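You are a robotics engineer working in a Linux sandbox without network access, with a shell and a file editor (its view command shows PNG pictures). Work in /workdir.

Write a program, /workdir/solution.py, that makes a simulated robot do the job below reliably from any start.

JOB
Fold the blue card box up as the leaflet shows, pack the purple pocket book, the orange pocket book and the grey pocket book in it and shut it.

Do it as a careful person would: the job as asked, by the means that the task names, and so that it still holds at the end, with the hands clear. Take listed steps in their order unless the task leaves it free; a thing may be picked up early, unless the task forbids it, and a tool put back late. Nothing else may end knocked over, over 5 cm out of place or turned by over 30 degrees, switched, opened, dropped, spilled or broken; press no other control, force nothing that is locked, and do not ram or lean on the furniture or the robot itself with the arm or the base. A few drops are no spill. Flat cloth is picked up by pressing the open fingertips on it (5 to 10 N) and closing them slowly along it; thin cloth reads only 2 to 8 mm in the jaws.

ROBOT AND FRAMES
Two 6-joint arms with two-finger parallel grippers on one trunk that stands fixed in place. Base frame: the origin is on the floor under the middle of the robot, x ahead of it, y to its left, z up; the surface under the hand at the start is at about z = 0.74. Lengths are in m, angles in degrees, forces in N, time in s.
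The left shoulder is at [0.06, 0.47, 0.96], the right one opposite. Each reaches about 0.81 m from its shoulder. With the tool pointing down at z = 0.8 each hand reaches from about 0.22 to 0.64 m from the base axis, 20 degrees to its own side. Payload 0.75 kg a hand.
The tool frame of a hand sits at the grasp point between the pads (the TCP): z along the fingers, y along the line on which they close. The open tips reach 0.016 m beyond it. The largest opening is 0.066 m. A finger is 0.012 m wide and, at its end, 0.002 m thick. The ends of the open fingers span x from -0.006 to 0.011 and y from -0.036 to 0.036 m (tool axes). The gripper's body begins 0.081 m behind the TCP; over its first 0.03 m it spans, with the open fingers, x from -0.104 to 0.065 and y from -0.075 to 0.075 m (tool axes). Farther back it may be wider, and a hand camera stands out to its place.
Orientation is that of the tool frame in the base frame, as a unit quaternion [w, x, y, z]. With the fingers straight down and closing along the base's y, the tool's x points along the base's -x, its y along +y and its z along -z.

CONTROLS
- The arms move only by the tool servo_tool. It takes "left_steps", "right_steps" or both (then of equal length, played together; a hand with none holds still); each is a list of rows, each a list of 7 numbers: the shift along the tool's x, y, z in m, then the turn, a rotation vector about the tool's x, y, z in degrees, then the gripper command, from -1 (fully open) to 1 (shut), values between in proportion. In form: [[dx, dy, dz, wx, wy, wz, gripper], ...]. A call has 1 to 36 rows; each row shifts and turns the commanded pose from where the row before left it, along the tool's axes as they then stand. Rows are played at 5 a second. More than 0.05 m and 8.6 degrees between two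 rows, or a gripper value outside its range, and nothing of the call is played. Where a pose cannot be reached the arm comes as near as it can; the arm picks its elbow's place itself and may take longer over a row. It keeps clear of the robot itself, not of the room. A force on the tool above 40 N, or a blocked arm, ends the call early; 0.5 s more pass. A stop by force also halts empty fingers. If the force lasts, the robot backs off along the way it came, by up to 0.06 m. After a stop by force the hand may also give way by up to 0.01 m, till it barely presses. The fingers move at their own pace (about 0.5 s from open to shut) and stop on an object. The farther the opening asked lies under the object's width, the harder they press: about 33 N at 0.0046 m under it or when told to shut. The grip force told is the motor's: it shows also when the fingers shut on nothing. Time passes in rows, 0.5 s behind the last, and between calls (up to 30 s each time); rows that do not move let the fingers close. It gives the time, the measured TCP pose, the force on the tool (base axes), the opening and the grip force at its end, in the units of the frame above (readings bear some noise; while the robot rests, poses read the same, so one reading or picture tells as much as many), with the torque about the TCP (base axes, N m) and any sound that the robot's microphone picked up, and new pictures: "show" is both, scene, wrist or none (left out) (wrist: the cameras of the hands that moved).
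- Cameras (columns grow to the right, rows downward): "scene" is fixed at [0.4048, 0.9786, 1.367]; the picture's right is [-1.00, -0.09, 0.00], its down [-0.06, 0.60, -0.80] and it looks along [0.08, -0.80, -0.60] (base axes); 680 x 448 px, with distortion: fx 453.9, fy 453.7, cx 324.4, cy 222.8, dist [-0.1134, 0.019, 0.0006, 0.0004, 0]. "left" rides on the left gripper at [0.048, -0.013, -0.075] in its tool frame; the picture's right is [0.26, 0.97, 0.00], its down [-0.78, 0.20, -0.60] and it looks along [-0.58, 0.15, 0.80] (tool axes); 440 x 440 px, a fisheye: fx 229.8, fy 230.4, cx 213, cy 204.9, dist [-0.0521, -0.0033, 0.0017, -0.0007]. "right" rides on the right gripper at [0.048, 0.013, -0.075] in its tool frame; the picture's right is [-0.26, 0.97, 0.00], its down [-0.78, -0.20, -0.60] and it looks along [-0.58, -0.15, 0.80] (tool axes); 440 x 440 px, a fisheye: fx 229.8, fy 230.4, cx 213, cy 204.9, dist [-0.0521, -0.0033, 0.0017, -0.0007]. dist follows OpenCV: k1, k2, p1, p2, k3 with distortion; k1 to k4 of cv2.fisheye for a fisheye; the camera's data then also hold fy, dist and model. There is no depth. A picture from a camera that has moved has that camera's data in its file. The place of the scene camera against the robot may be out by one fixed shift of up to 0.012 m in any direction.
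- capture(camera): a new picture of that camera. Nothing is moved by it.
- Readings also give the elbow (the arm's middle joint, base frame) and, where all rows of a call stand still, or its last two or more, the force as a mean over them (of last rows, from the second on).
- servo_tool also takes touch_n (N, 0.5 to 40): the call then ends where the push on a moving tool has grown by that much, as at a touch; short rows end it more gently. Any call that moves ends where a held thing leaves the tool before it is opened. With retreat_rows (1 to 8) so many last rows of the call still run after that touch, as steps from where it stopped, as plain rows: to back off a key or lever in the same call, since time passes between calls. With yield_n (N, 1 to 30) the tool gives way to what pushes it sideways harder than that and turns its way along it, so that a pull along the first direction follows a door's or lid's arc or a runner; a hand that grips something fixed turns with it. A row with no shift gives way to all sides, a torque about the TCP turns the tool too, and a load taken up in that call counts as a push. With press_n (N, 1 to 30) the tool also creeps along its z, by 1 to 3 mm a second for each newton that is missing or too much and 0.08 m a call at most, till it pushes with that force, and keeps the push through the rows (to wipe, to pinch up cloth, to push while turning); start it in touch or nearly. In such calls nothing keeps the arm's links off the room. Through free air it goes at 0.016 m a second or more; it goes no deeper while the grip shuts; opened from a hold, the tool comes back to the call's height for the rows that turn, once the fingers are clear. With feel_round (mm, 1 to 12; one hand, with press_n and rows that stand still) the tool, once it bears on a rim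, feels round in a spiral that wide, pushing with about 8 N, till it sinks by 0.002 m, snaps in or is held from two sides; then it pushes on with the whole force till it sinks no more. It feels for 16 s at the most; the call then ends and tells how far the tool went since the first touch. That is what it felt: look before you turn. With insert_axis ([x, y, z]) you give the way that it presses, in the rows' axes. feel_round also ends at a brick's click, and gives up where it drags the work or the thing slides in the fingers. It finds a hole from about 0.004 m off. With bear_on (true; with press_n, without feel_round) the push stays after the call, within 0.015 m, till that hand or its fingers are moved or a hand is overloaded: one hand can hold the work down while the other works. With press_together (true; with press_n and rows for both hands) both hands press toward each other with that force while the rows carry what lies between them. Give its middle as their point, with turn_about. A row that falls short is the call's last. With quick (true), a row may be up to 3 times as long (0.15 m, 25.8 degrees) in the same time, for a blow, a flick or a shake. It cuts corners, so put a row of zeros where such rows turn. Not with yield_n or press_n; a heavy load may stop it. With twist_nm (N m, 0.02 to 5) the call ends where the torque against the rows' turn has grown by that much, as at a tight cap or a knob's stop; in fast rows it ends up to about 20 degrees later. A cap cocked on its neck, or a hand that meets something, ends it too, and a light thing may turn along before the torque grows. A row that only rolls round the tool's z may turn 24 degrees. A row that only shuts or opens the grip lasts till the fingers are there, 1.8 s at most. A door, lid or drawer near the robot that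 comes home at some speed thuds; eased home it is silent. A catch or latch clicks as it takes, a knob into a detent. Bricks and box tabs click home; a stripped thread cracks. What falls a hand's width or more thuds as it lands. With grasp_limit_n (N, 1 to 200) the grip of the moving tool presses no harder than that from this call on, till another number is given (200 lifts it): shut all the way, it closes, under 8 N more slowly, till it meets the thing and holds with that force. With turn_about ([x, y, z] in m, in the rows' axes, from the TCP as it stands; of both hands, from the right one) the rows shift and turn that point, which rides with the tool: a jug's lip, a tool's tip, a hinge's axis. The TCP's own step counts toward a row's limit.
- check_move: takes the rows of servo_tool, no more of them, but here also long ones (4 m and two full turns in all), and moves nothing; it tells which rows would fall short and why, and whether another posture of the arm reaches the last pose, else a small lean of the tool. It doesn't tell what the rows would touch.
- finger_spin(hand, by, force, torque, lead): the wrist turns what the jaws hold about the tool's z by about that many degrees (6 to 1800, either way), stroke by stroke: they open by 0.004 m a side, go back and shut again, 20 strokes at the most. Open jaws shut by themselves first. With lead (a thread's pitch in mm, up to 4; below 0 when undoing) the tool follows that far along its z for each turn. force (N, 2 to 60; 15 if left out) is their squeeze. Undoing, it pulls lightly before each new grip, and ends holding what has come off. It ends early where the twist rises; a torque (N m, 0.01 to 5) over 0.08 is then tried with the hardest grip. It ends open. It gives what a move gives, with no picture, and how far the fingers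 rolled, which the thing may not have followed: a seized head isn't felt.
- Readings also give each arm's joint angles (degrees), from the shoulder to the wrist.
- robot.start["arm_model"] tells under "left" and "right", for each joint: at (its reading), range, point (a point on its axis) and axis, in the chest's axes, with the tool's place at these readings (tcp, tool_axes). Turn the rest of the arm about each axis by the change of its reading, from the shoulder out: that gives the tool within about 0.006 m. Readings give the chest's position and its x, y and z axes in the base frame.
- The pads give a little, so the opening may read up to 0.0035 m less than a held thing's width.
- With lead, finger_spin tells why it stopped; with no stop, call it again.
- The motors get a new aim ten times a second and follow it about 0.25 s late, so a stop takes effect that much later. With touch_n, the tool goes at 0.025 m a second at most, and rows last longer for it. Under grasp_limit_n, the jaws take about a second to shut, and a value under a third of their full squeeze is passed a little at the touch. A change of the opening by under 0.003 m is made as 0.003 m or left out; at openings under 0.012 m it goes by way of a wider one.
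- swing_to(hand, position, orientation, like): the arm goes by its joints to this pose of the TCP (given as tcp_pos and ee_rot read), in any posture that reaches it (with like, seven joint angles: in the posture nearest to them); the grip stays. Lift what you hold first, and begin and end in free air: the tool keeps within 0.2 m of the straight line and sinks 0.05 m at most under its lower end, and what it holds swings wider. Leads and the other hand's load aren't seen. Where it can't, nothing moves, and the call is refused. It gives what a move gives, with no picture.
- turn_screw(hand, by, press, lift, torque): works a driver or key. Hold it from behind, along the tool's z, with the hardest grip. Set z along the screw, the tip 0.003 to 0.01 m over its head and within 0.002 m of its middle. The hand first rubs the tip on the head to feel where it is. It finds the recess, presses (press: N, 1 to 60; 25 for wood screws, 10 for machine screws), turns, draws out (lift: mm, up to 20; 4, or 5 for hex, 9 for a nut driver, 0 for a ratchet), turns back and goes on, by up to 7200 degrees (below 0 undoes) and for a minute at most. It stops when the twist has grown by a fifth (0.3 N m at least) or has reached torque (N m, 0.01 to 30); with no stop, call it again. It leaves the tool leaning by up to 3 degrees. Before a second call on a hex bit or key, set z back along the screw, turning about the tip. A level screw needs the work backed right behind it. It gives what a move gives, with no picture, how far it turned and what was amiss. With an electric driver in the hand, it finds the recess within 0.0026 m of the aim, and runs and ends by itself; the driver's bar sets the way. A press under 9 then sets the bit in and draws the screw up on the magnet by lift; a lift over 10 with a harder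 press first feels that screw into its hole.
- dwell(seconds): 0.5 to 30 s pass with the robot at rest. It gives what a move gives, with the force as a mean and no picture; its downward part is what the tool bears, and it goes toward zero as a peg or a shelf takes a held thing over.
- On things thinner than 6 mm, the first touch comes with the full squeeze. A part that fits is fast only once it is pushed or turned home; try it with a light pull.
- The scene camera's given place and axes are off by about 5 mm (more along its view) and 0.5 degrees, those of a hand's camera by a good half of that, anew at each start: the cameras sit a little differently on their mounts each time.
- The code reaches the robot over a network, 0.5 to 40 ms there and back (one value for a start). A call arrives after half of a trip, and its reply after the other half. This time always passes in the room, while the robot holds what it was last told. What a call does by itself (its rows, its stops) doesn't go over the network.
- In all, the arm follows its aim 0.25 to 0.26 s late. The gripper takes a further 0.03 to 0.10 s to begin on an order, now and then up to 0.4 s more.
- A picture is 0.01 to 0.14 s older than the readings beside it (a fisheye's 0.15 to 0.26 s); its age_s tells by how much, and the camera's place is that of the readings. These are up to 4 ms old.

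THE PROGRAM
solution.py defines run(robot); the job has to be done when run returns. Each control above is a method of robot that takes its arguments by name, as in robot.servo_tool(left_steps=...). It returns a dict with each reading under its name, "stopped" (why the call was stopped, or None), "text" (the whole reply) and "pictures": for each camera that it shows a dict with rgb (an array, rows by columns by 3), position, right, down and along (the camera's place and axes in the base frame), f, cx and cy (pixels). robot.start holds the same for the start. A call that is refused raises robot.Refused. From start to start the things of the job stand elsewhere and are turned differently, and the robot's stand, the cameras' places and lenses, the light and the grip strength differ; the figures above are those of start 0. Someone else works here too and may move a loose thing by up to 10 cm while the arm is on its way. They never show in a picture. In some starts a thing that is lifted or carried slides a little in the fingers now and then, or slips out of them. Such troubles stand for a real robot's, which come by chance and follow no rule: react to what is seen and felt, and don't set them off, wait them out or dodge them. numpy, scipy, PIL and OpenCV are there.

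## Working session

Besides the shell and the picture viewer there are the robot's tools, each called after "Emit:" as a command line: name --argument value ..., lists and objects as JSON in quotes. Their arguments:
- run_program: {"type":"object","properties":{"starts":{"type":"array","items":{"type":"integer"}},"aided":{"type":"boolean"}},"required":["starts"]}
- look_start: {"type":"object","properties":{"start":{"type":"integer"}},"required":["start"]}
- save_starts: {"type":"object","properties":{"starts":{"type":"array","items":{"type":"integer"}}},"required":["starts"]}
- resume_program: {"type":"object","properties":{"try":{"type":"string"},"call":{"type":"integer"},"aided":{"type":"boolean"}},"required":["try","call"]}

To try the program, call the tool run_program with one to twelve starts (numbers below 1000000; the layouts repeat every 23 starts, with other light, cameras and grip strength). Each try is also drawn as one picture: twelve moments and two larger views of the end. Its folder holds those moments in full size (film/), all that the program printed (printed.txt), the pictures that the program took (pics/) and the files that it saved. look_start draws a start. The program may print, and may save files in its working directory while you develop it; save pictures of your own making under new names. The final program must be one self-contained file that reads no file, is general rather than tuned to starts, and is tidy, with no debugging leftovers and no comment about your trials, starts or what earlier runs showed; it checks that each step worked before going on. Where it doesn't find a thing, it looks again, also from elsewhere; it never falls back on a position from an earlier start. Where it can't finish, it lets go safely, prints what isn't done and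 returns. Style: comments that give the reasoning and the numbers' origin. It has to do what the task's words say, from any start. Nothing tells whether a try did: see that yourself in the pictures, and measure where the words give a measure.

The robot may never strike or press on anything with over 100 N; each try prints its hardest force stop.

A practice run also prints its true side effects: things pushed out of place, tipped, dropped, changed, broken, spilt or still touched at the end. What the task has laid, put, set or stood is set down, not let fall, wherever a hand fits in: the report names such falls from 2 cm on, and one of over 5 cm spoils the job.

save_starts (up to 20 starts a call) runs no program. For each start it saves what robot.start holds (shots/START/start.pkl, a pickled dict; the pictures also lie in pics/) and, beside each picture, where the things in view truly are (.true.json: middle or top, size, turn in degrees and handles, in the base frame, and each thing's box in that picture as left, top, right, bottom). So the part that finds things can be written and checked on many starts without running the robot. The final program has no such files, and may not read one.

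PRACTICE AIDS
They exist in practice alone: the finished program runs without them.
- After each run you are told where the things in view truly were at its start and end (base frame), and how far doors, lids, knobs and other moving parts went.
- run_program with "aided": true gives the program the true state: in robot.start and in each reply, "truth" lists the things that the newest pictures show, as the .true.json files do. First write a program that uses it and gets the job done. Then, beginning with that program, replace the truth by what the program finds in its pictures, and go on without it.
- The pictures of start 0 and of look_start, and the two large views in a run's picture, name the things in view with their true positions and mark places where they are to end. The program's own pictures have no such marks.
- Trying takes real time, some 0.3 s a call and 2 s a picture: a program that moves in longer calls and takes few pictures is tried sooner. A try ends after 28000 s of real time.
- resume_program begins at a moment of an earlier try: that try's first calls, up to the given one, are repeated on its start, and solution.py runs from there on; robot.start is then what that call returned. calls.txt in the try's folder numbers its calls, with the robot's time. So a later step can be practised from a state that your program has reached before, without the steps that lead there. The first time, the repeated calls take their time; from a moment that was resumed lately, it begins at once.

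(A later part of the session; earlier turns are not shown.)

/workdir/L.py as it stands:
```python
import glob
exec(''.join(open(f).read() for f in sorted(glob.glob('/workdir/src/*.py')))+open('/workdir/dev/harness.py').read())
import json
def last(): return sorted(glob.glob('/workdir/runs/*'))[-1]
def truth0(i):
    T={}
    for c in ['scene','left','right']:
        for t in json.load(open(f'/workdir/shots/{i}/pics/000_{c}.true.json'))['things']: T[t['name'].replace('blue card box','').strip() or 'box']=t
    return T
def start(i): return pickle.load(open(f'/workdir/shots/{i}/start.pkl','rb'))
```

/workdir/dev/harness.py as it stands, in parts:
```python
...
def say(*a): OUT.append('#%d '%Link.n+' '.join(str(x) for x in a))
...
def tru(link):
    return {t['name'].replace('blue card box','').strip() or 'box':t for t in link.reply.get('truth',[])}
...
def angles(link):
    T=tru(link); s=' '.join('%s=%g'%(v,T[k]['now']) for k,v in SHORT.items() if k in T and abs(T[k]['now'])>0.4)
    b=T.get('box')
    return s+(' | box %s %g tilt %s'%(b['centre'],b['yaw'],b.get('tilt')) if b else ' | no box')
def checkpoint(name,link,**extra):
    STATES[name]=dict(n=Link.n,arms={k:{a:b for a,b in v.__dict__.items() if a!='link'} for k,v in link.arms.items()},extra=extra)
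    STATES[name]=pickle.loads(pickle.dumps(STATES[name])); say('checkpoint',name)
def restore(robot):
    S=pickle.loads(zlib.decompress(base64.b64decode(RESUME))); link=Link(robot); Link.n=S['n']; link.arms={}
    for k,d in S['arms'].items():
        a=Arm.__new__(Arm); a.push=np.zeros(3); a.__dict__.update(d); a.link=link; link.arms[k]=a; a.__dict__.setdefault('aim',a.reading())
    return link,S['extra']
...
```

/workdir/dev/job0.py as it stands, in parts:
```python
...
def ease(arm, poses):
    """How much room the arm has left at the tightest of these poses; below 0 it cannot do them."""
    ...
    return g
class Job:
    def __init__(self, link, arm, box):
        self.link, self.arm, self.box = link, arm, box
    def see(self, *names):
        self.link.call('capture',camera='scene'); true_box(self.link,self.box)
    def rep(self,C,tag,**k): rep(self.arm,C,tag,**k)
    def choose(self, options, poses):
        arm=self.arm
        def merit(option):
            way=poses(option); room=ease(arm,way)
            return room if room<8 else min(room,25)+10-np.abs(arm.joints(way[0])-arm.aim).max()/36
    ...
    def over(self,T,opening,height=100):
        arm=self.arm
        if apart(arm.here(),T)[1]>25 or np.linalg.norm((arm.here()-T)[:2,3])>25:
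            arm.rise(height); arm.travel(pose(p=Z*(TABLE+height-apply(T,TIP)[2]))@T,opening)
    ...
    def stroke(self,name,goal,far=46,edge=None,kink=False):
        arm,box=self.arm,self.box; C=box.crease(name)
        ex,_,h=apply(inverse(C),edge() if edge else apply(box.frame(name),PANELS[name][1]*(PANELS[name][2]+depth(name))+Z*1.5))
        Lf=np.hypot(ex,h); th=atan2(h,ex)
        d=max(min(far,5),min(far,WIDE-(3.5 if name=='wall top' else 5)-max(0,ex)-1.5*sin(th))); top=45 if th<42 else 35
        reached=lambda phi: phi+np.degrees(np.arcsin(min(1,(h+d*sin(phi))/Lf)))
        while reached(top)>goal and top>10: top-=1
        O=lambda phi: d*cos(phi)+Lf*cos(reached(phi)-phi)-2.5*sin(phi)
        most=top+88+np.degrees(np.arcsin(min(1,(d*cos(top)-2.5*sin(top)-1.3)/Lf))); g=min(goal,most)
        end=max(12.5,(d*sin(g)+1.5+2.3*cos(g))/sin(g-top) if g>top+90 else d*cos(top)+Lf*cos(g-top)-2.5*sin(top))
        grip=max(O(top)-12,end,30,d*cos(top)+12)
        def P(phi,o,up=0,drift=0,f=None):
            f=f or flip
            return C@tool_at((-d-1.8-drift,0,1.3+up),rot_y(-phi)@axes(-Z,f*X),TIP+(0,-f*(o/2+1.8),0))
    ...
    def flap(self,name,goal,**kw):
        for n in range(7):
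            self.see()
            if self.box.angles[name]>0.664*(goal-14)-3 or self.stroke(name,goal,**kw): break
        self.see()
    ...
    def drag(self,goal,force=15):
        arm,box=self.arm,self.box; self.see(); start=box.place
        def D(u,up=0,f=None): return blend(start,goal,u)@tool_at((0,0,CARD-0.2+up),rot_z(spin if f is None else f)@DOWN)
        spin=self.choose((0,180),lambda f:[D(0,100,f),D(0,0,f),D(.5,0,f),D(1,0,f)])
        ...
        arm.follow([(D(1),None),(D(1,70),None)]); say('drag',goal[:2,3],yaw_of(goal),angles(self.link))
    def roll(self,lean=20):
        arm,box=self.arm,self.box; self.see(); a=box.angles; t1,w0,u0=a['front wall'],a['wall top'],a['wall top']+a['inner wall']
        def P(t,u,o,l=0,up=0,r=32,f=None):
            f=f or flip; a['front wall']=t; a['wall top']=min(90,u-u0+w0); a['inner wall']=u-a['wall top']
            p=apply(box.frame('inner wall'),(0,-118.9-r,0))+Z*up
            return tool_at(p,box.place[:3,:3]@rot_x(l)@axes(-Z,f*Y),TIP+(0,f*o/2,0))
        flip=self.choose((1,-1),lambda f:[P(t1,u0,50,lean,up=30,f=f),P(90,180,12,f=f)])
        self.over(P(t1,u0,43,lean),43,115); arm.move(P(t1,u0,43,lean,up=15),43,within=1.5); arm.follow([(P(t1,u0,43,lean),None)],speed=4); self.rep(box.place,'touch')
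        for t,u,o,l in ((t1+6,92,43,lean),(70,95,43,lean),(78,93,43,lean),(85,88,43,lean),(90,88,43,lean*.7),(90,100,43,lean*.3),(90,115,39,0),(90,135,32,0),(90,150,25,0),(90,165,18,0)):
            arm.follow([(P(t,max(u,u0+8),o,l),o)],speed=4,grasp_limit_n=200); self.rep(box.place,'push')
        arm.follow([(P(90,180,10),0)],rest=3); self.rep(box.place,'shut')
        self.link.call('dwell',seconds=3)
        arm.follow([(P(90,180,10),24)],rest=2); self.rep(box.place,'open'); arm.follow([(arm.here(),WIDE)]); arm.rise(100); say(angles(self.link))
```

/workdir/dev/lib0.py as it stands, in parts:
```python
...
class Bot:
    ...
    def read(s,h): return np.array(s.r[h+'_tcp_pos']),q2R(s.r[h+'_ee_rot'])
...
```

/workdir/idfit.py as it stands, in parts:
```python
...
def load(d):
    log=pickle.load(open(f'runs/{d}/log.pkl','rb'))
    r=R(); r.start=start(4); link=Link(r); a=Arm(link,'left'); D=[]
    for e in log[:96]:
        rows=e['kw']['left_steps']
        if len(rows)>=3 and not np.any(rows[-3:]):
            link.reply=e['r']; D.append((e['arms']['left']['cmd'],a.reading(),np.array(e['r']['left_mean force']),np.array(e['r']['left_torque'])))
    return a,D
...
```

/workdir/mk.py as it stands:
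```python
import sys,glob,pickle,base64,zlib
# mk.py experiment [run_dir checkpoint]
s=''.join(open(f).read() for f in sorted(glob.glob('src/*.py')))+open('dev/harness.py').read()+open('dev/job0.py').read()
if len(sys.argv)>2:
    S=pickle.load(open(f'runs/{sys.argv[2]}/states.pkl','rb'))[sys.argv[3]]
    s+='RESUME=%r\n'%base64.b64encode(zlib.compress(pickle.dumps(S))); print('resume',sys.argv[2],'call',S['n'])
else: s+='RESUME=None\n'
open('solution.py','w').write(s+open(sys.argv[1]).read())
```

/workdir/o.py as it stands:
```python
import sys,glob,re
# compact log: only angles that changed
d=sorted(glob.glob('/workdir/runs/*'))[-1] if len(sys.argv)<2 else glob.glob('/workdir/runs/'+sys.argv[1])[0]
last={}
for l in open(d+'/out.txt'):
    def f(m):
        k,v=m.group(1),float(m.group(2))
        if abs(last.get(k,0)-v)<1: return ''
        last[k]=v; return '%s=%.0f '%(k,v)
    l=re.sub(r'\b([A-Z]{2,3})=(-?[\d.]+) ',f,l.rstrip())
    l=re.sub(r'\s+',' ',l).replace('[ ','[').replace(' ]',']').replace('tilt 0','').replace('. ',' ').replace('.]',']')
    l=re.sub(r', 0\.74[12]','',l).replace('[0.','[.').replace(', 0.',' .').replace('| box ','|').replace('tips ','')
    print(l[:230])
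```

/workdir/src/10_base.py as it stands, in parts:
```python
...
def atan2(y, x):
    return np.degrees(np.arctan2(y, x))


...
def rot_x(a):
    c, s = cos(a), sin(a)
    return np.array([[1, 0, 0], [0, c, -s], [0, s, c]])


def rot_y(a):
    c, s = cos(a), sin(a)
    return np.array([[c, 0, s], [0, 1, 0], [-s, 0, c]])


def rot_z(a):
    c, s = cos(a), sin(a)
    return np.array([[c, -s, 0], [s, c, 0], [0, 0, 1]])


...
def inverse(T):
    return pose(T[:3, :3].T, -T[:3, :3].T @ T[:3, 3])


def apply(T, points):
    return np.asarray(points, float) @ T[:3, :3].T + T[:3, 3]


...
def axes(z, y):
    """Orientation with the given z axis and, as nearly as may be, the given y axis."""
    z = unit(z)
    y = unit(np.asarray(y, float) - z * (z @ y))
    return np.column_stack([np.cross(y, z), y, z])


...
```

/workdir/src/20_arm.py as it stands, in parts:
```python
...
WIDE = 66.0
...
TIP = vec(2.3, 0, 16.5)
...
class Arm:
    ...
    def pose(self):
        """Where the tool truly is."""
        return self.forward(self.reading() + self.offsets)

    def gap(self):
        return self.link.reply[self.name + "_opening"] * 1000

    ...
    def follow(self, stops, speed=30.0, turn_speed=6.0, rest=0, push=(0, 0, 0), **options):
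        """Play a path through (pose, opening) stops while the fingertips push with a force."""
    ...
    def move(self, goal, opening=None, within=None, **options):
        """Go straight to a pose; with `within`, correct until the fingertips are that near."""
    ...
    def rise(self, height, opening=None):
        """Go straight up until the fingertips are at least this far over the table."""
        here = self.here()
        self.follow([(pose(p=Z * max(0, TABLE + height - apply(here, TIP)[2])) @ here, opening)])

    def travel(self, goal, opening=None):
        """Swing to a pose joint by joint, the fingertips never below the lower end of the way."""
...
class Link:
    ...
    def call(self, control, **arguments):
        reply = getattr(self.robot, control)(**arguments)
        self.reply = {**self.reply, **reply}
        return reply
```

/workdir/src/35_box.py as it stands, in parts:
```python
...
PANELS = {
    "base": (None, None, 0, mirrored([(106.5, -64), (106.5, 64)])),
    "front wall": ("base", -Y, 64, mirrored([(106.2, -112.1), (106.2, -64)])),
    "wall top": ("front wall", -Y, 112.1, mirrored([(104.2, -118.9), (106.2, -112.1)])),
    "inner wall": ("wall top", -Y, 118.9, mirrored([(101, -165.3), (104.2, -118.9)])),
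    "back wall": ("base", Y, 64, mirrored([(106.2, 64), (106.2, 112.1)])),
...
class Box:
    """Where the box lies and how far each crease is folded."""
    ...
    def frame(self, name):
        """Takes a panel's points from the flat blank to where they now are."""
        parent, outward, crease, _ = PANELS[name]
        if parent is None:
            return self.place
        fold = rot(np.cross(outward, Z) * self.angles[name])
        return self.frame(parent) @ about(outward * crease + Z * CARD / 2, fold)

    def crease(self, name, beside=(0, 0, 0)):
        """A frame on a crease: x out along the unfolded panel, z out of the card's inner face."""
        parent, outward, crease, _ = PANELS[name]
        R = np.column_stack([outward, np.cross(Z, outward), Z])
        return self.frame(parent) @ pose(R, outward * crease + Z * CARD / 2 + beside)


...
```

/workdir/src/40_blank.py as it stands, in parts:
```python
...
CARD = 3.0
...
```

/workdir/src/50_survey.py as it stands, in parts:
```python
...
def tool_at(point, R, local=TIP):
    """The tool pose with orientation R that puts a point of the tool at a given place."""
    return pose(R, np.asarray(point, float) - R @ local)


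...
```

```bash
cd /workdir && python3 o.py
```

```text
#288 top 45 d=5.0 o0=37.0/44.8 O=38.5 [20.2 -1.3 26] [-3.7 -1.4 2] open 33.8 0.1 F [10 -8 21] LS=83 RS=84 LFE=99 RFE=96 LBE=80 RBE=82 FW=89 WT=63 IW=16 |[.459 .211] -77 
#292 LFE=82 RFE=84 FW=50 |[.462 .21] -77 
#293 checkpoint front
#297 touch [.5 -114.5 58.1] [.3 -75.1 72.5] open 42.0 0.0 F [1 -1 4] FW=48 WT=64 |[.461 .21] -77 
#298 push [-1.6 -102.2 50.3] [-1.6 -62.7 64.6] open 42.0 0.1 F [-4 -3 3] FW=51 WT=77 |[.462 .211] -77 
#299 push [-1.4 -84.3 45.4] [-1.3 -44.9 59.8] open 42.0 0.1 F [-4 -2 3] LFE=86 FW=60 WT=82 IW=17 |[.468 .212] -77 
#300 push [-0.8 -77.6 44.1] [-0.7 -38.1 58.5] open 42.0 0.1 F [-4 -3 4] LFE=92 RFE=90 FW=65 |[.47 .212] -77 
#301 push [-0.3 -71.4 43.2] [-0.2 -32 57.5] open 42.0 0.1 F [-4 -3 4] LFE=96 RFE=94 FW=68 |[.472 .212] -77 
#302 push [-0.6 -67.3 45] [-0.1 -26.6 55.4] open 42.0 0.0 F [-5 -5 4] LS=85 RS=85 LFE=102 RFE=100 FW=73 |[.473 .212] -77 
#303 push [-0.2 -66.8 44.4] [0 -25.1 48.9] open 42.0 0.1 F [-5 -4 5] LS=91 RS=90 LFE=99 RFE=98 FW=74 WT=89 IW=20 |[.473 .212] -77 
#304 push [-0.2 -63.4 45.1] [-0.1 -23.2 45.5] open 40.2 3.7 F [-7 -5 14] LS=92 RS=92 LFE=102 RFE=101 FW=77 WT=83 IW=30 |[.473 .212] -77 
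#305 push [2.5 -60.6 44.4] [2.4 -23.2 45.1] open 37.4 18.0 F [-7 -4 26] FW=79 WT=79 IW=36 |[.474 .211] -76 
#306 push [3 -57.6 43.1] [2.9 -25.1 44] open 32.5 26.0 F [-8 -3 30] RS=90 RFE=89 FW=81 WT=61 IW=58 |[.475 .211] -76 
#307 push [3.7 -53.1 41.4] [3.5 -27.5 42.2] open 25.6 26.6 F [-6 1 34] FW=87 WT=28 IW=98 |[.475 .211] -76 
#308 shut [3.6 -51.4 41] [3.5 -28.5 41.9] open 22.9 32.3 F [0 6 18] FW=89 WT=16 IW=111 |[.475 .211] -76 
#310 open [3.6 -53.9 41.1] [3.6 -28.6 42.1] open 25.3 4.2 F [0 -0 1] LS=91 LFE=89 FW=82 WT=39 IW=94 |[.479 .212] -76 
#312 LS=89 RS=89 LFE=86 RFE=87 FW=52 WT=42 IW=67 |[.48 .212] -76 
#312 checkpoint rolled
```

```bash
cd /workdir && python3 - <<'E'
from L import *
names=set()
for i in range(23):
    T=truth0(i); s='%d:'%i
    for k in ('purple','orange','grey'):
        t=T.get(k+' pocket book')
        if not t: s+=' ?'; continue
        c=np.array(t['centre'][:2])*1000; l=c-(60,470); r=c-(60,-470)
        s+=' (%d,%d L%d/%d R%d)'%(c[0],c[1],np.hypot(*l),abs((t['yaw']+90-atan2(l[1],l[0])+90)%180-90),np.hypot(*r))
    o=[(k,t) for k,t in T.items() if k not in PANELS and 'pocket' not in k and k not in('box','inside')]
    s+=' '+' '.join('%s(%d,%d)'%(k[:8],*(np.array(t.get('centre',t.get('top'))[:2])*1000)) for k,t in o)
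    print(s)
print(T['purple pocket book'])
E
```

```text
0: (607,123 L647/60 R806) (441,113 L522/4 R696) (369,-145 L688/27 R448) letter i(288,-1)
1: (639,91 L692/21 R806) (553,-4 L683/71 R678) (328,-136 L662/0 R428) letter i(315,-20)
2: (520,3 L655/27 R659) (408,-166 L724/60 R462) (356,0 L555/71 R555) letter i(285,-87) letter r(523,-240)
3: (375,45 L529/28 R603) (491,15 L626/64 R648) (587,-202 L853/89 R591) letter i(343,-133)
4: (413,-101 L671/40 R510) (335,-221 L743/49 R370) (337,-456 L966/88 R277) letter i(245,-217)
5: (481,163 L521/22 R760) (403,43 L547/65 R617) (420,-129 L698/87 R495) letter i(304,-28)
6: (421,92 L522/79 R667) (274,116 L413/6 R623) (387,-136 L688/46 R467) letter i(277,-29)
7: (474,-189 L778/44 R500) (512,-97 L725/32 R586) (293,-83 L600/34 R451) letter i(269,-209)
8: (590,-184 L841/71 R602) (402,-191 L744/77 R441) (325,-317 L830/30 R305) letter i(280,-232) letter r(520,-383) star blo(590,-383)
9: (328,-74 L606/30 R478) (619,-174 L852/21 R632) (451,-253 L821/60 R447) 
10: (433,-47 L637/19 R563) (427,-205 L768/57 R452) (473,87 L563/17 R693) letter i(305,-87)
11: (349,1 L550/79 R552) (529,73 L614/33 R717) (424,-194 L757/61 R456) letter i(295,-70)
12: (408,-211 L764/27 R433) (516,-70 L706/81 R606) (327,-466 L973/69 R267) letter i(278,-211) letter r(508,-375)
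13: (555,58 L644/21 R723) (420,50 L553/62 R632) (446,-92 L681/58 R540) letter i(272,-63)
14: (338,38 L513/66 R579) (564,-91 L754/5 R630) (414,-266 L816/21 R408) letter i(303,-101)
15: (536,-58 L710/85 R629) (344,-131 L664/57 R442) (377,72 L508/80 R627) letter i(295,-25) letter r(534,-177) star blo(604,-178)
16: (341,31 L521/19 R574) (505,63 L603/22 R694) (333,-239 L759/71 R357) letter i(279,-60)
17: (361,101 L476/1 R645) (441,-141 L720/48 R503) (461,9 L611/31 R624) letter i(307,-75)
18: (482,13 L622/29 R641) (461,-87 L686/10 R554) (306,-133 L651/55 R417) letter i(272,-43) letter r(503,-206)
19: (559,-207 L841/83 R564) (555,-81 L740/16 R629) (438,-147 L723/21 R497) letter i(324,-253)
20: (506,22 L632/71 R664) (348,-25 L572/87 R530) (581,-190 L840/43 R591) letter i(338,-141)
21: (458,-39 L646/49 R586) (578,107 L632/57 R775) (358,-144 L682/61 R441) 
22: (469,-91 L694/40 R557) (344,-140 L672/50 R435) (592,-212 L864/14 R591) letter i(262,-199)
{'name': 'purple pocket book', 'centre': [0.469, -0.091, 0.748], 'size': [0.054, 0.082, 0.017], 'yaw': -103.0, 'tilt': 0, 'foot_top_z': [0.74, 0.757], 'box': [243, 168, 274, 206]}
```

```bash
cd /workdir && cat >> dev/job0.py <<'E'
    def true_book(self,name):
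        self.link.call('capture',camera='scene'); t=tru(self.link)[name+' pocket book']; return pose(rot_z(t['yaw']),np.array(t['centre'])*1000-Z*8)
    def carry(self,arm,B,goals,depth=11):
        best=None
        for al,t in sorted(((al,t) for al in range(-35,36,5) for t in (-10,-5,0,5,10)),key=lambda v:abs(v[0])+4*abs(v[1])):
            for f in (1,-1):
                H=tool_at((0,0,17-depth),rot_y(t)@rot_x(al)@axes(-Z,f*X))
                for G in goals:
                    for G in (G,G@pose(rot_z(180))):
                        e=min(ease(arm,[P@H,pose(p=Z*70)@P@H]) for P in (B,G))
                        if e>3 and (best is None or e>best[0]): best=(e,H,G,al,t)
            if best: break
        e,H,G,al,t=best; say('carry',e,al,t); up=lambda h:pose(p=Z*h)
        arm.rise(110); arm.travel(up(70)@B@H,WIDE); arm.move(up(20)@B@H,WIDE,within=1.5); arm.follow([(B@H,None)],speed=8)
        arm.follow([(B@H,0)],rest=5,grasp_limit_n=20); say('book gap',arm.gap())
        arm.follow([(up(70)@B@H,None)]); arm.travel(up(70)@G@H); arm.move(up(8)@G@H,within=1.5); arm.follow([(up(-1)@G@H,None)],speed=4)
        arm.follow([(G@H,59)],rest=2); arm.follow([(up(70)@G@H,None)])
E
sed -i 's/def roll(self,lean=20)/def roll(self,lean=15)/' dev/job0.py
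cat > dev/e15.py <<'E'
def main(robot):
    link,ex=restore(robot); L=link.arms['left']; J=Job(link,L,Box(ex['box'])); a=J.box.angles
    J.see(); J.carry(L,J.true_book('purple'),[J.box.place@pose(p=(0,115,3))])
    say(np.round(inverse(J.box.place)@J.true_book('purple'))[:3,3])
    checkpoint('weight',link,box=J.box.place)
    J.roll()
    checkpoint('rolled',link,box=J.box.place)
E
python3 mk.py dev/e15.py 046_start4 front
```

```text
resume 046_start4 call 293
```

Emit:
resume_program --try "046_start4" --call 293 --aided true

```text
start 4: the program ran to its end; ended at 572 s after 43 calls; force stops 0; side effects: none; picture: runs/047_start4/film.png
truly, at the start (base frame, m): blue card box middle [0.367, 0.157, 0.741], turned -74.0 degrees; purple pocket book middle [0.413, -0.101, 0.748], turned 72.0 degrees; blue card box inside top [0.369, 0.157, 0.743], turned -74.0 degrees; orange pocket book middle [0.335, -0.221, 0.748], turned 152.0 degrees; grey pocket book middle [0.337, -0.456, 0.748], turned 105.0 degrees; blue card box right front ear middle [0.318, 0.006, 0.741], turned to -0.0 degrees (shut 90.0, open 0.0); blue card box right side middle [0.404, 0.031, 0.741], turned to 0.0 degrees (shut 90.0, open 0.0); blue card box front wall middle [0.283, 0.132, 0.741], turned to -0.0 degrees (shut 90.0, open 0.0); blue card box wall top middle [0.256, 0.124, 0.741], turned to -0.0 degrees (shut 90.0, open 0.0); blue card box inner wall middle [0.231, 0.117, 0.741], turned to -0.0 degrees (shut 90.0, open 0.0); blue card box right back ear middle [0.488, 0.056, 0.741], turned to 0.0 degrees (shut 90.0, open 0.0); blue card box back wall middle [0.452, 0.182, 0.741], turned to -0.0 degrees (shut 90.0, open 0.0); blue card box left front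 ear middle [0.244, 0.257, 0.741], turned to -0.0 degrees (shut 90.0, open 0.0); blue card box left side middle [0.33, 0.282, 0.741], turned to 0.0 degrees (shut 90.0, open 0.0); letter i block middle [0.245, -0.217, 0.752], turned -88.0 degrees; blue card box right lid wing middle [0.568, 0.091, 0.741], turned to 0.0 degrees (shut 90.0, open 0.0)
truly, at the end (base frame, m): blue card box middle [0.47, 0.208, 0.742], turned -76.0 degrees; purple pocket book middle [0.582, 0.234, 0.752], turned 104.0 degrees; blue card box inside top [0.472, 0.208, 0.743], turned -76.0 degrees; orange pocket book middle [0.335, -0.221, 0.748], turned 152.0 degrees; grey pocket book middle [0.337, -0.456, 0.748], turned 105.0 degrees; blue card box wall top middle [0.411, 0.193, 0.791], turned to 70.2 degrees (shut 90.0, open 0.0); blue card box inner wall middle [0.415, 0.194, 0.768], turned to 107.8 degrees (shut 90.0, open 0.0); blue card box front wall middle [0.408, 0.193, 0.766], turned to 89.7 degrees (shut 90.0, open 0.0); blue card box left front ear middle [0.393, 0.268, 0.765], turned to 89.6 degrees (shut 90.0, open 0.0); blue card box left side middle [0.445, 0.311, 0.766], turned to 90.1 degrees (shut 90.0, open 0.0); blue card box right side middle [0.495, 0.105, 0.766], turned to 91.6 degrees (shut 90.0, open 0.0); blue card box left back ear middle [0.515, 0.301, 0.766], turned to 79.9 degrees (shut 90.0, open 0.0); blue card box right back ear middle [0.551, 0.146, 0.765], turned to 81.5 degrees (shut 90.0, open 0.0); blue card box back wall middle [0.556, 0.228, 0.742], turned to -0.2 degrees (shut 90.0, open 0.0); blue card box lid middle [0.636, 0.248, 0.741], turned to 0.1 degrees (shut 90.0, open 0.0); blue card box left lid wing middle [0.611, 0.365, 0.742],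 turned to 0.0 degrees (shut 90.0, open 0.0)
truly, parts that move: blue card box right front ear turns from 90 (shut) to 0 (open) degrees: -0 at the start, -0 to 102.3 on the way, 89.6 at the end; blue card box right side turns from 90 (shut) to 0 (open) degrees: 0 at the start, 0 to 92.1 on the way, 91.6 at the end; blue card box front wall turns from 90 (shut) to 0 (open) degrees: -0 at the start, -0 to 90.6 on the way, 89.7 at the end; blue card box wall top turns from 90 (shut) to 0 (open) degrees: -0 at the start, -0 to 89 on the way, 70.2 at the end; blue card box inner wall turns from 90 (shut) to 0 (open) degrees: -0 at the start, -0 to 109.5 on the way, 107.8 at the end; blue card box right back ear turns from 90 (shut) to 0 (open) degrees: 0 at the start, 0 to 81.9 on the way, 81.5 at the end; blue card box back wall turns from 90 (shut) to 0 (open) degrees: -0 at the start, -0.7 to -0 on the way, -0.2 at the end; blue card box left front ear turns from 90 (shut) to 0 (open) degrees: -0 at the start, -0 to 104.8 on the way, 89.6 at the end
```

```bash
cd /workdir && python3 o.py
```

```text
#295 carry 3.3530958163518676 -35 0
#304 book gap 53.199999999999996
#314 [2 114 3]
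#314 checkpoint weight
#321 touch [.4 -116.1 60.7] [.3 -74.4 71.8] open 43.2 0.0 F [2 0 2] LS=83 RS=84 LFE=82 RFE=84 LBE=80 RBE=82 FW=49 WT=64 IW=15 |[.462 .209] -77 
#322 push [-0.4 -103.4 53.5] [-0.4 -61.8 64.6] open 43.0 0.0 F [-3 -2 3] FW=54 WT=76 IW=16 |[.462 .209] -77 
#323 push [-0.6 -87.4 48.2] [-0.6 -45.8 59.3] open 43.0 0.1 F [-4 -4 2] LFE=91 RFE=88 FW=66 WT=80 |[.463 .209] -77 
#324 push [-0.6 -80.3 46.6] [-0.5 -38.8 57.7] open 43.0 0.1 F [-5 -3 4] LFE=97 RFE=94 FW=71 IW=17 |[.464 .209] -77 
#325 push [-0.3 -74.4 45.8] [-0.3 -32.9 56.9] open 43.0 0.0 F [-4 -4 3] LFE=99 RFE=96 FW=73 |[.468 .21] -77 
#326 push [-0.1 -69.8 46.6] [-0 -27.5 54.3] open 43.0 0.0 F [-4 -4 5] LS=85 RS=86 LFE=105 RFE=102 FW=78 |[.468 .21] -77 
#327 push [-0.2 -68.8 43] [-0.1 -25.9 46.4] open 43.0 0.1 F [-5 -3 4] LS=91 RS=91 LFE=100 RFE=99 FW=79 WT=89 IW=20 |[.468 .21] -77 
#328 push [.6 -66 43.4] [.5 -26 43.7] open 40.0 3.9 F [-7 -6 12] LS=90 LFE=89 FW=81 WT=85 IW=29 |[.468 .209] -77 
#329 push [2.7 -63.3 43] [2.4 -26.3 43.4] open 37.0 16.1 F [-8 -5 26] WT=82 IW=33 |[.47 .208] -76 
#330 push [5 -60.4 40.9] [4.6 -27.4 41.7] open 33.0 26.2 F [-7 -5 29] FW=83 WT=70 IW=51 |[.471 .208] -76 
#331 push [5.2 -54.5 36.8] [4.9 -32.9 37.4] open 21.7 20.5 F [-3 -0 23] LFE=91 FW=91 WT=37 IW=101 |[.471 .208] -76 
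#332 shut [4 -56.3 28.3] [3.9 -46 28.5] open 10.3 32.6 F [3 5 5] LFE=90 RFE=90 FW=89 WT=71 IW=104 |[.47 .208] -76 
#334 open [3.8 -64.5 28] [3.6 -40.2 28.4] open 24.3 0.1 F [-1 -0 0] IW=108 |[.47 .208] -76 
#336 |[.47 .208] -76 
#336 checkpoint rolled
```

```bash
cd /workdir && python3 - <<'E'
from L import *
for e in pickle.load(open(f'runs/047_start4/log.pkl','rb')):
    if e['n'] in (331,332,333,334):
        r=e['r']; print(e['n'],[k for k in r if not k.startswith(('left','right','chest'))], [l[:100] for l in r['text'].split('\n') if not l.startswith(('left','right','chest'))])
E
```

```text
331 ['stopped', 'text', 'clock', 'stops so far', 'truth', 'pictures'] ['clock: 562.5', 'stops so far: 1, the hardest at 40 N']
332 ['stopped', 'text', 'clock', 'stops so far', 'truth', 'pictures'] ['clock: 563.8', 'stops so far: 1, the hardest at 40 N']
333 ['stopped', 'text', 'clock', 'stops so far', 'truth', 'pictures'] ['clock: 567.3', 'stops so far: 1, the hardest at 40 N']
334 ['stopped', 'text', 'clock', 'stops so far', 'truth', 'pictures'] ['clock: 569.5', 'stops so far: 1, the hardest at 40 N']
```

```bash
cd /workdir && python3 - <<'E'
s=open('dev/job0.py').read()
s=s.replace("tool_at((0,0,CARD-0.2+up)","tool_at((0,self.handle,CARD-0.2+up)").replace("class Job:\n","class Job:\n    handle=0\n")
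s+='''    @again
    def lift(self):
        arm,box=self.arm,self.box; self.see(); a=box.angles; f0=a['lid flap']
        def G(lam,fl,up=0,f=None):
            f=f or flip; a['back wall']=min(lam,90); a['lid']=lam-a['back wall']; a['lid flap']=fl
            return box.frame('lid flap')@tool_at((0,255+up,1.5),axes(-Y,f*Z))
        path=[(l,np.interp(l,[0,5,20,85],[f0,f0+20,115,50])) for l in np.arange(0,86,5)]
        flip=self.choose((1,-1),lambda f:[G(0,f0,60,f)]+[G(l,fl,0,f) for l,fl in path[::2]])
        self.over(G(0,f0,60),24); arm.move(G(0,f0,22),24,within=1.5); arm.follow([(G(0,f0),None)],speed=8)
        arm.follow([(G(0,f0),0)],rest=2,grasp_limit_n=200); self.rep(box.place,'grip')
        for k in (1,4,7,12): arm.follow([(G(*p),None) for p in path[k:k+(3 if k<7 else 5 if k<12 else 9)]],speed=8); self.rep(box.place,'lift')
        self.link.call('dwell',seconds=3)
        arm.follow([(G(l,135-l),None) for l in range(80,44,-5)],speed=15); self.rep(box.place,'back')
        arm.follow([(G(45,90),24)],rest=1); arm.follow([(G(45,90,40),None)]); say(angles(self.link))
    @again
    def shut(self):
        arm,box=self.arm,self.box; self.see(); a=box.angles; l0=a['back wall']+a['lid']*0.7
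        def P(lam,o,lean=0,up=0,back=0,r=25,f=None):
            f=f or flip; a['back wall']=min(lam,90); a['lid']=lam-a['back wall']
            F=inverse(box.place)@box.frame('lid'); ridge=apply(F,(0,230,0))
            p=apply(F,(0,230-r,0)) if lam>90 else ridge-Z*r
            return box.place@tool_at(p+Z*up+Y*back,rot_x(lean)@axes(-Z,f*Y),TIP+(0,f*o/2,0))
        flip=self.choose((1,-1),lambda f:[P(l0,WIDE,0,50,12,f=f),P(90,WIDE,f=f),P(160,28,17,f=f),P(180,28,f=f)])
        self.over(P(l0,WIDE,0,0,12),WIDE,190); arm.move(P(l0,WIDE,0,0,12),WIDE); self.rep(box.place,'behind')
        for lo,hi in ((l0,70),(70,90),(90,105),(105,125),(125,140)):
            arm.follow([(P(l,WIDE),None) for l in np.linspace(lo,hi,6)],speed=8); self.rep(box.place,'push')
        for l,o,lean in ((148,45,10),(154,28,17),(160,28,17),(166,28,17),(172,40,-10),(178,40,-10)):
            arm.follow([(P(l,o,lean),o)],speed=5); self.rep(box.place,'tuck')
        arm.follow([(P(180,40,-10),None)],push=-12*Z); self.rep(box.place,'press'); self.link.call('dwell',seconds=5)
        arm.rise(70); say(angles(self.link)); arm.rise(170); say(angles(self.link))
'''
open('dev/job0.py','w').write(s)
E
cat > dev/e15.py <<'E'
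def main(robot):
    link,ex=restore(robot); L=link.arms['left']; J=Job(link,L,Box(ex['box'])); a=J.box.angles
    J.ridge()
    J.see(); J.carry(L,J.true_book('purple'),[J.box.place@pose(p=(0,8,3))])
    checkpoint('packed',link,box=J.box.place); J.handle=130
    J.flap('left lid wing',156); J.flap('right lid wing',156)
    checkpoint('wings',link,box=J.box.place)
    J.flap('lid flap',163)
    checkpoint('flap',link,box=J.box.place)
    J.lift()
    checkpoint('lifted',link,box=J.box.place); J.see()
    if a['back wall']>25: J.shut()
E
python3 - <<'E'
s=open('/workdir/dev/job0.py').read()
s=s.replace("arm,box=self.arm,self.box; C=box.crease(name)\n        ex,","arm,box=self.arm,self.box; C=box.crease(name,Y*186*('wing' in name))\n        ex,")
open('/workdir/dev/job0.py','w').write(s)
E
python3 mk.py dev/e15.py 047_start4 rolled
```

```text
resume 047_start4 call 336
```

Emit:
resume_program --try "047_start4" --call 336 --aided true

```text
start 4: the program ran to its end; ended at 572 s after 0 calls; force stops 0; side effects: none; picture: runs/048_start4/film.png
truly, at the start (base frame, m): blue card box middle [0.367, 0.157, 0.741], turned -74.0 degrees; purple pocket book middle [0.413, -0.101, 0.748], turned 72.0 degrees; blue card box inside top [0.369, 0.157, 0.743], turned -74.0 degrees; orange pocket book middle [0.335, -0.221, 0.748], turned 152.0 degrees; grey pocket book middle [0.337, -0.456, 0.748], turned 105.0 degrees; blue card box right front ear middle [0.318, 0.006, 0.741], turned to -0.0 degrees (shut 90.0, open 0.0); blue card box right side middle [0.404, 0.031, 0.741], turned to 0.0 degrees (shut 90.0, open 0.0); blue card box front wall middle [0.283, 0.132, 0.741], turned to -0.0 degrees (shut 90.0, open 0.0); blue card box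 wall top middle [0.256, 0.124, 0.741], turned to -0.0 degrees (shut 90.0, open 0.0); blue card box inner wall middle [0.231, 0.117, 0.741], turned to -0.0 degrees (shut 90.0, open 0.0); blue card box right back ear middle [0.488, 0.056, 0.741], turned to 0.0 degrees (shut 90.0, open 0.0); blue card box back wall middle [0.452, 0.182, 0.741], turned to -0.0 degrees (shut 90.0, open 0.0); blue card box left front ear middle [0.244, 0.257, 0.741], turned to -0.0 degrees (shut 90.0, open 0.0); blue card box left side middle [0.33, 0.282, 0.741], turned to 0.0 degrees (shut 90.0, open 0.0); letter i block middle [0.245, -0.217, 0.752], turned -88.0 degrees; blue card box right lid wing middle [0.568, 0.091, 0.741], turned to 0.0 degrees (shut 90.0, open 0.0)
truly, at the end (base frame, m): blue card box middle [0.47, 0.208, 0.742], turned -76.0 degrees; purple pocket book middle [0.582, 0.234, 0.752], turned 104.0 degrees; blue card box inside top [0.472, 0.208, 0.743], turned -76.0 degrees; orange pocket book middle [0.335, -0.221, 0.748], turned 152.0 degrees; grey pocket book middle [0.337, -0.456, 0.748], turned 105.0 degrees; blue card box wall top middle [0.411, 0.193, 0.791], turned to 70.2 degrees (shut 90.0, open 0.0); blue card box inner wall middle [0.415, 0.194, 0.768], turned to 107.8 degrees (shut 90.0, open 0.0); blue card box front wall middle [0.408, 0.193, 0.766], turned to 89.7 degrees (shut 90.0, open 0.0); blue card box left side middle [0.445, 0.311, 0.766], turned to 90.1 degrees (shut 90.0, open 0.0); blue card box right side middle [0.495, 0.105, 0.766], turned to 91.6 degrees (shut 90.0, open 0.0); blue card box left back ear middle [0.515, 0.301, 0.766], turned to 79.9 degrees (shut 90.0, open 0.0); blue card box right back ear middle [0.551, 0.146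, 0.765], turned to 81.5 degrees (shut 90.0, open 0.0); blue card box back wall middle [0.556, 0.228, 0.742], turned to -0.2 degrees (shut 90.0, open 0.0); blue card box lid middle [0.636, 0.248, 0.741], turned to 0.1 degrees (shut 90.0, open 0.0); blue card box left lid wing middle [0.611, 0.365, 0.742], turned to 0.0 degrees (shut 90.0, open 0.0); blue card box right lid wing middle [0.667, 0.132, 0.742], turned to 1.1 degrees (shut 90.0, open 0.0)
truly, parts that move: blue card box right front ear turns from 90 (shut) to 0 (open) degrees: -0 at the start, -0 to 102.3 on the way, 89.6 at the end; blue card box right side turns from 90 (shut) to 0 (open) degrees: 0 at the start, 0 to 92.1 on the way, 91.6 at the end; blue card box front wall turns from 90 (shut) to 0 (open) degrees: -0 at the start, -0 to 90.6 on the way, 89.7 at the end; blue card box wall top turns from 90 (shut) to 0 (open) degrees: -0 at the start, -0 to 89 on the way, 70.2 at the end; blue card box inner wall turns from 90 (shut) to 0 (open) degrees: -0 at the start, -0 to 109.5 on the way, 107.8 at the end; blue card box right back ear turns from 90 (shut) to 0 (open) degrees: 0 at the start, 0 to 81.9 on the way, 81.5 at the end; blue card box back wall turns from 90 (shut) to 0 (open) degrees: -0 at the start, -0.7 to -0 on the way, -0.2 at the end; blue card box left front ear turns from 90 (shut) to 0 (open) degrees: -0 at the start, -0 to -0 on the way, -0 at the end
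EXC
```

```bash
cd /workdir && python3 o.py | sed -E 's/ \[[^]]*\] \[[^]]*\] open/ open/'
```

```text
#336 Traceback (most recent call last):
 File "solution.py", line 680, in run
 try: main(robot)
 ~~~~^^^^^^^
 File "solution.py", line 881, in main
 J.ridge()
 ^^^^^^^
AttributeError: 'Job' object has no attribute 'ridge'
```

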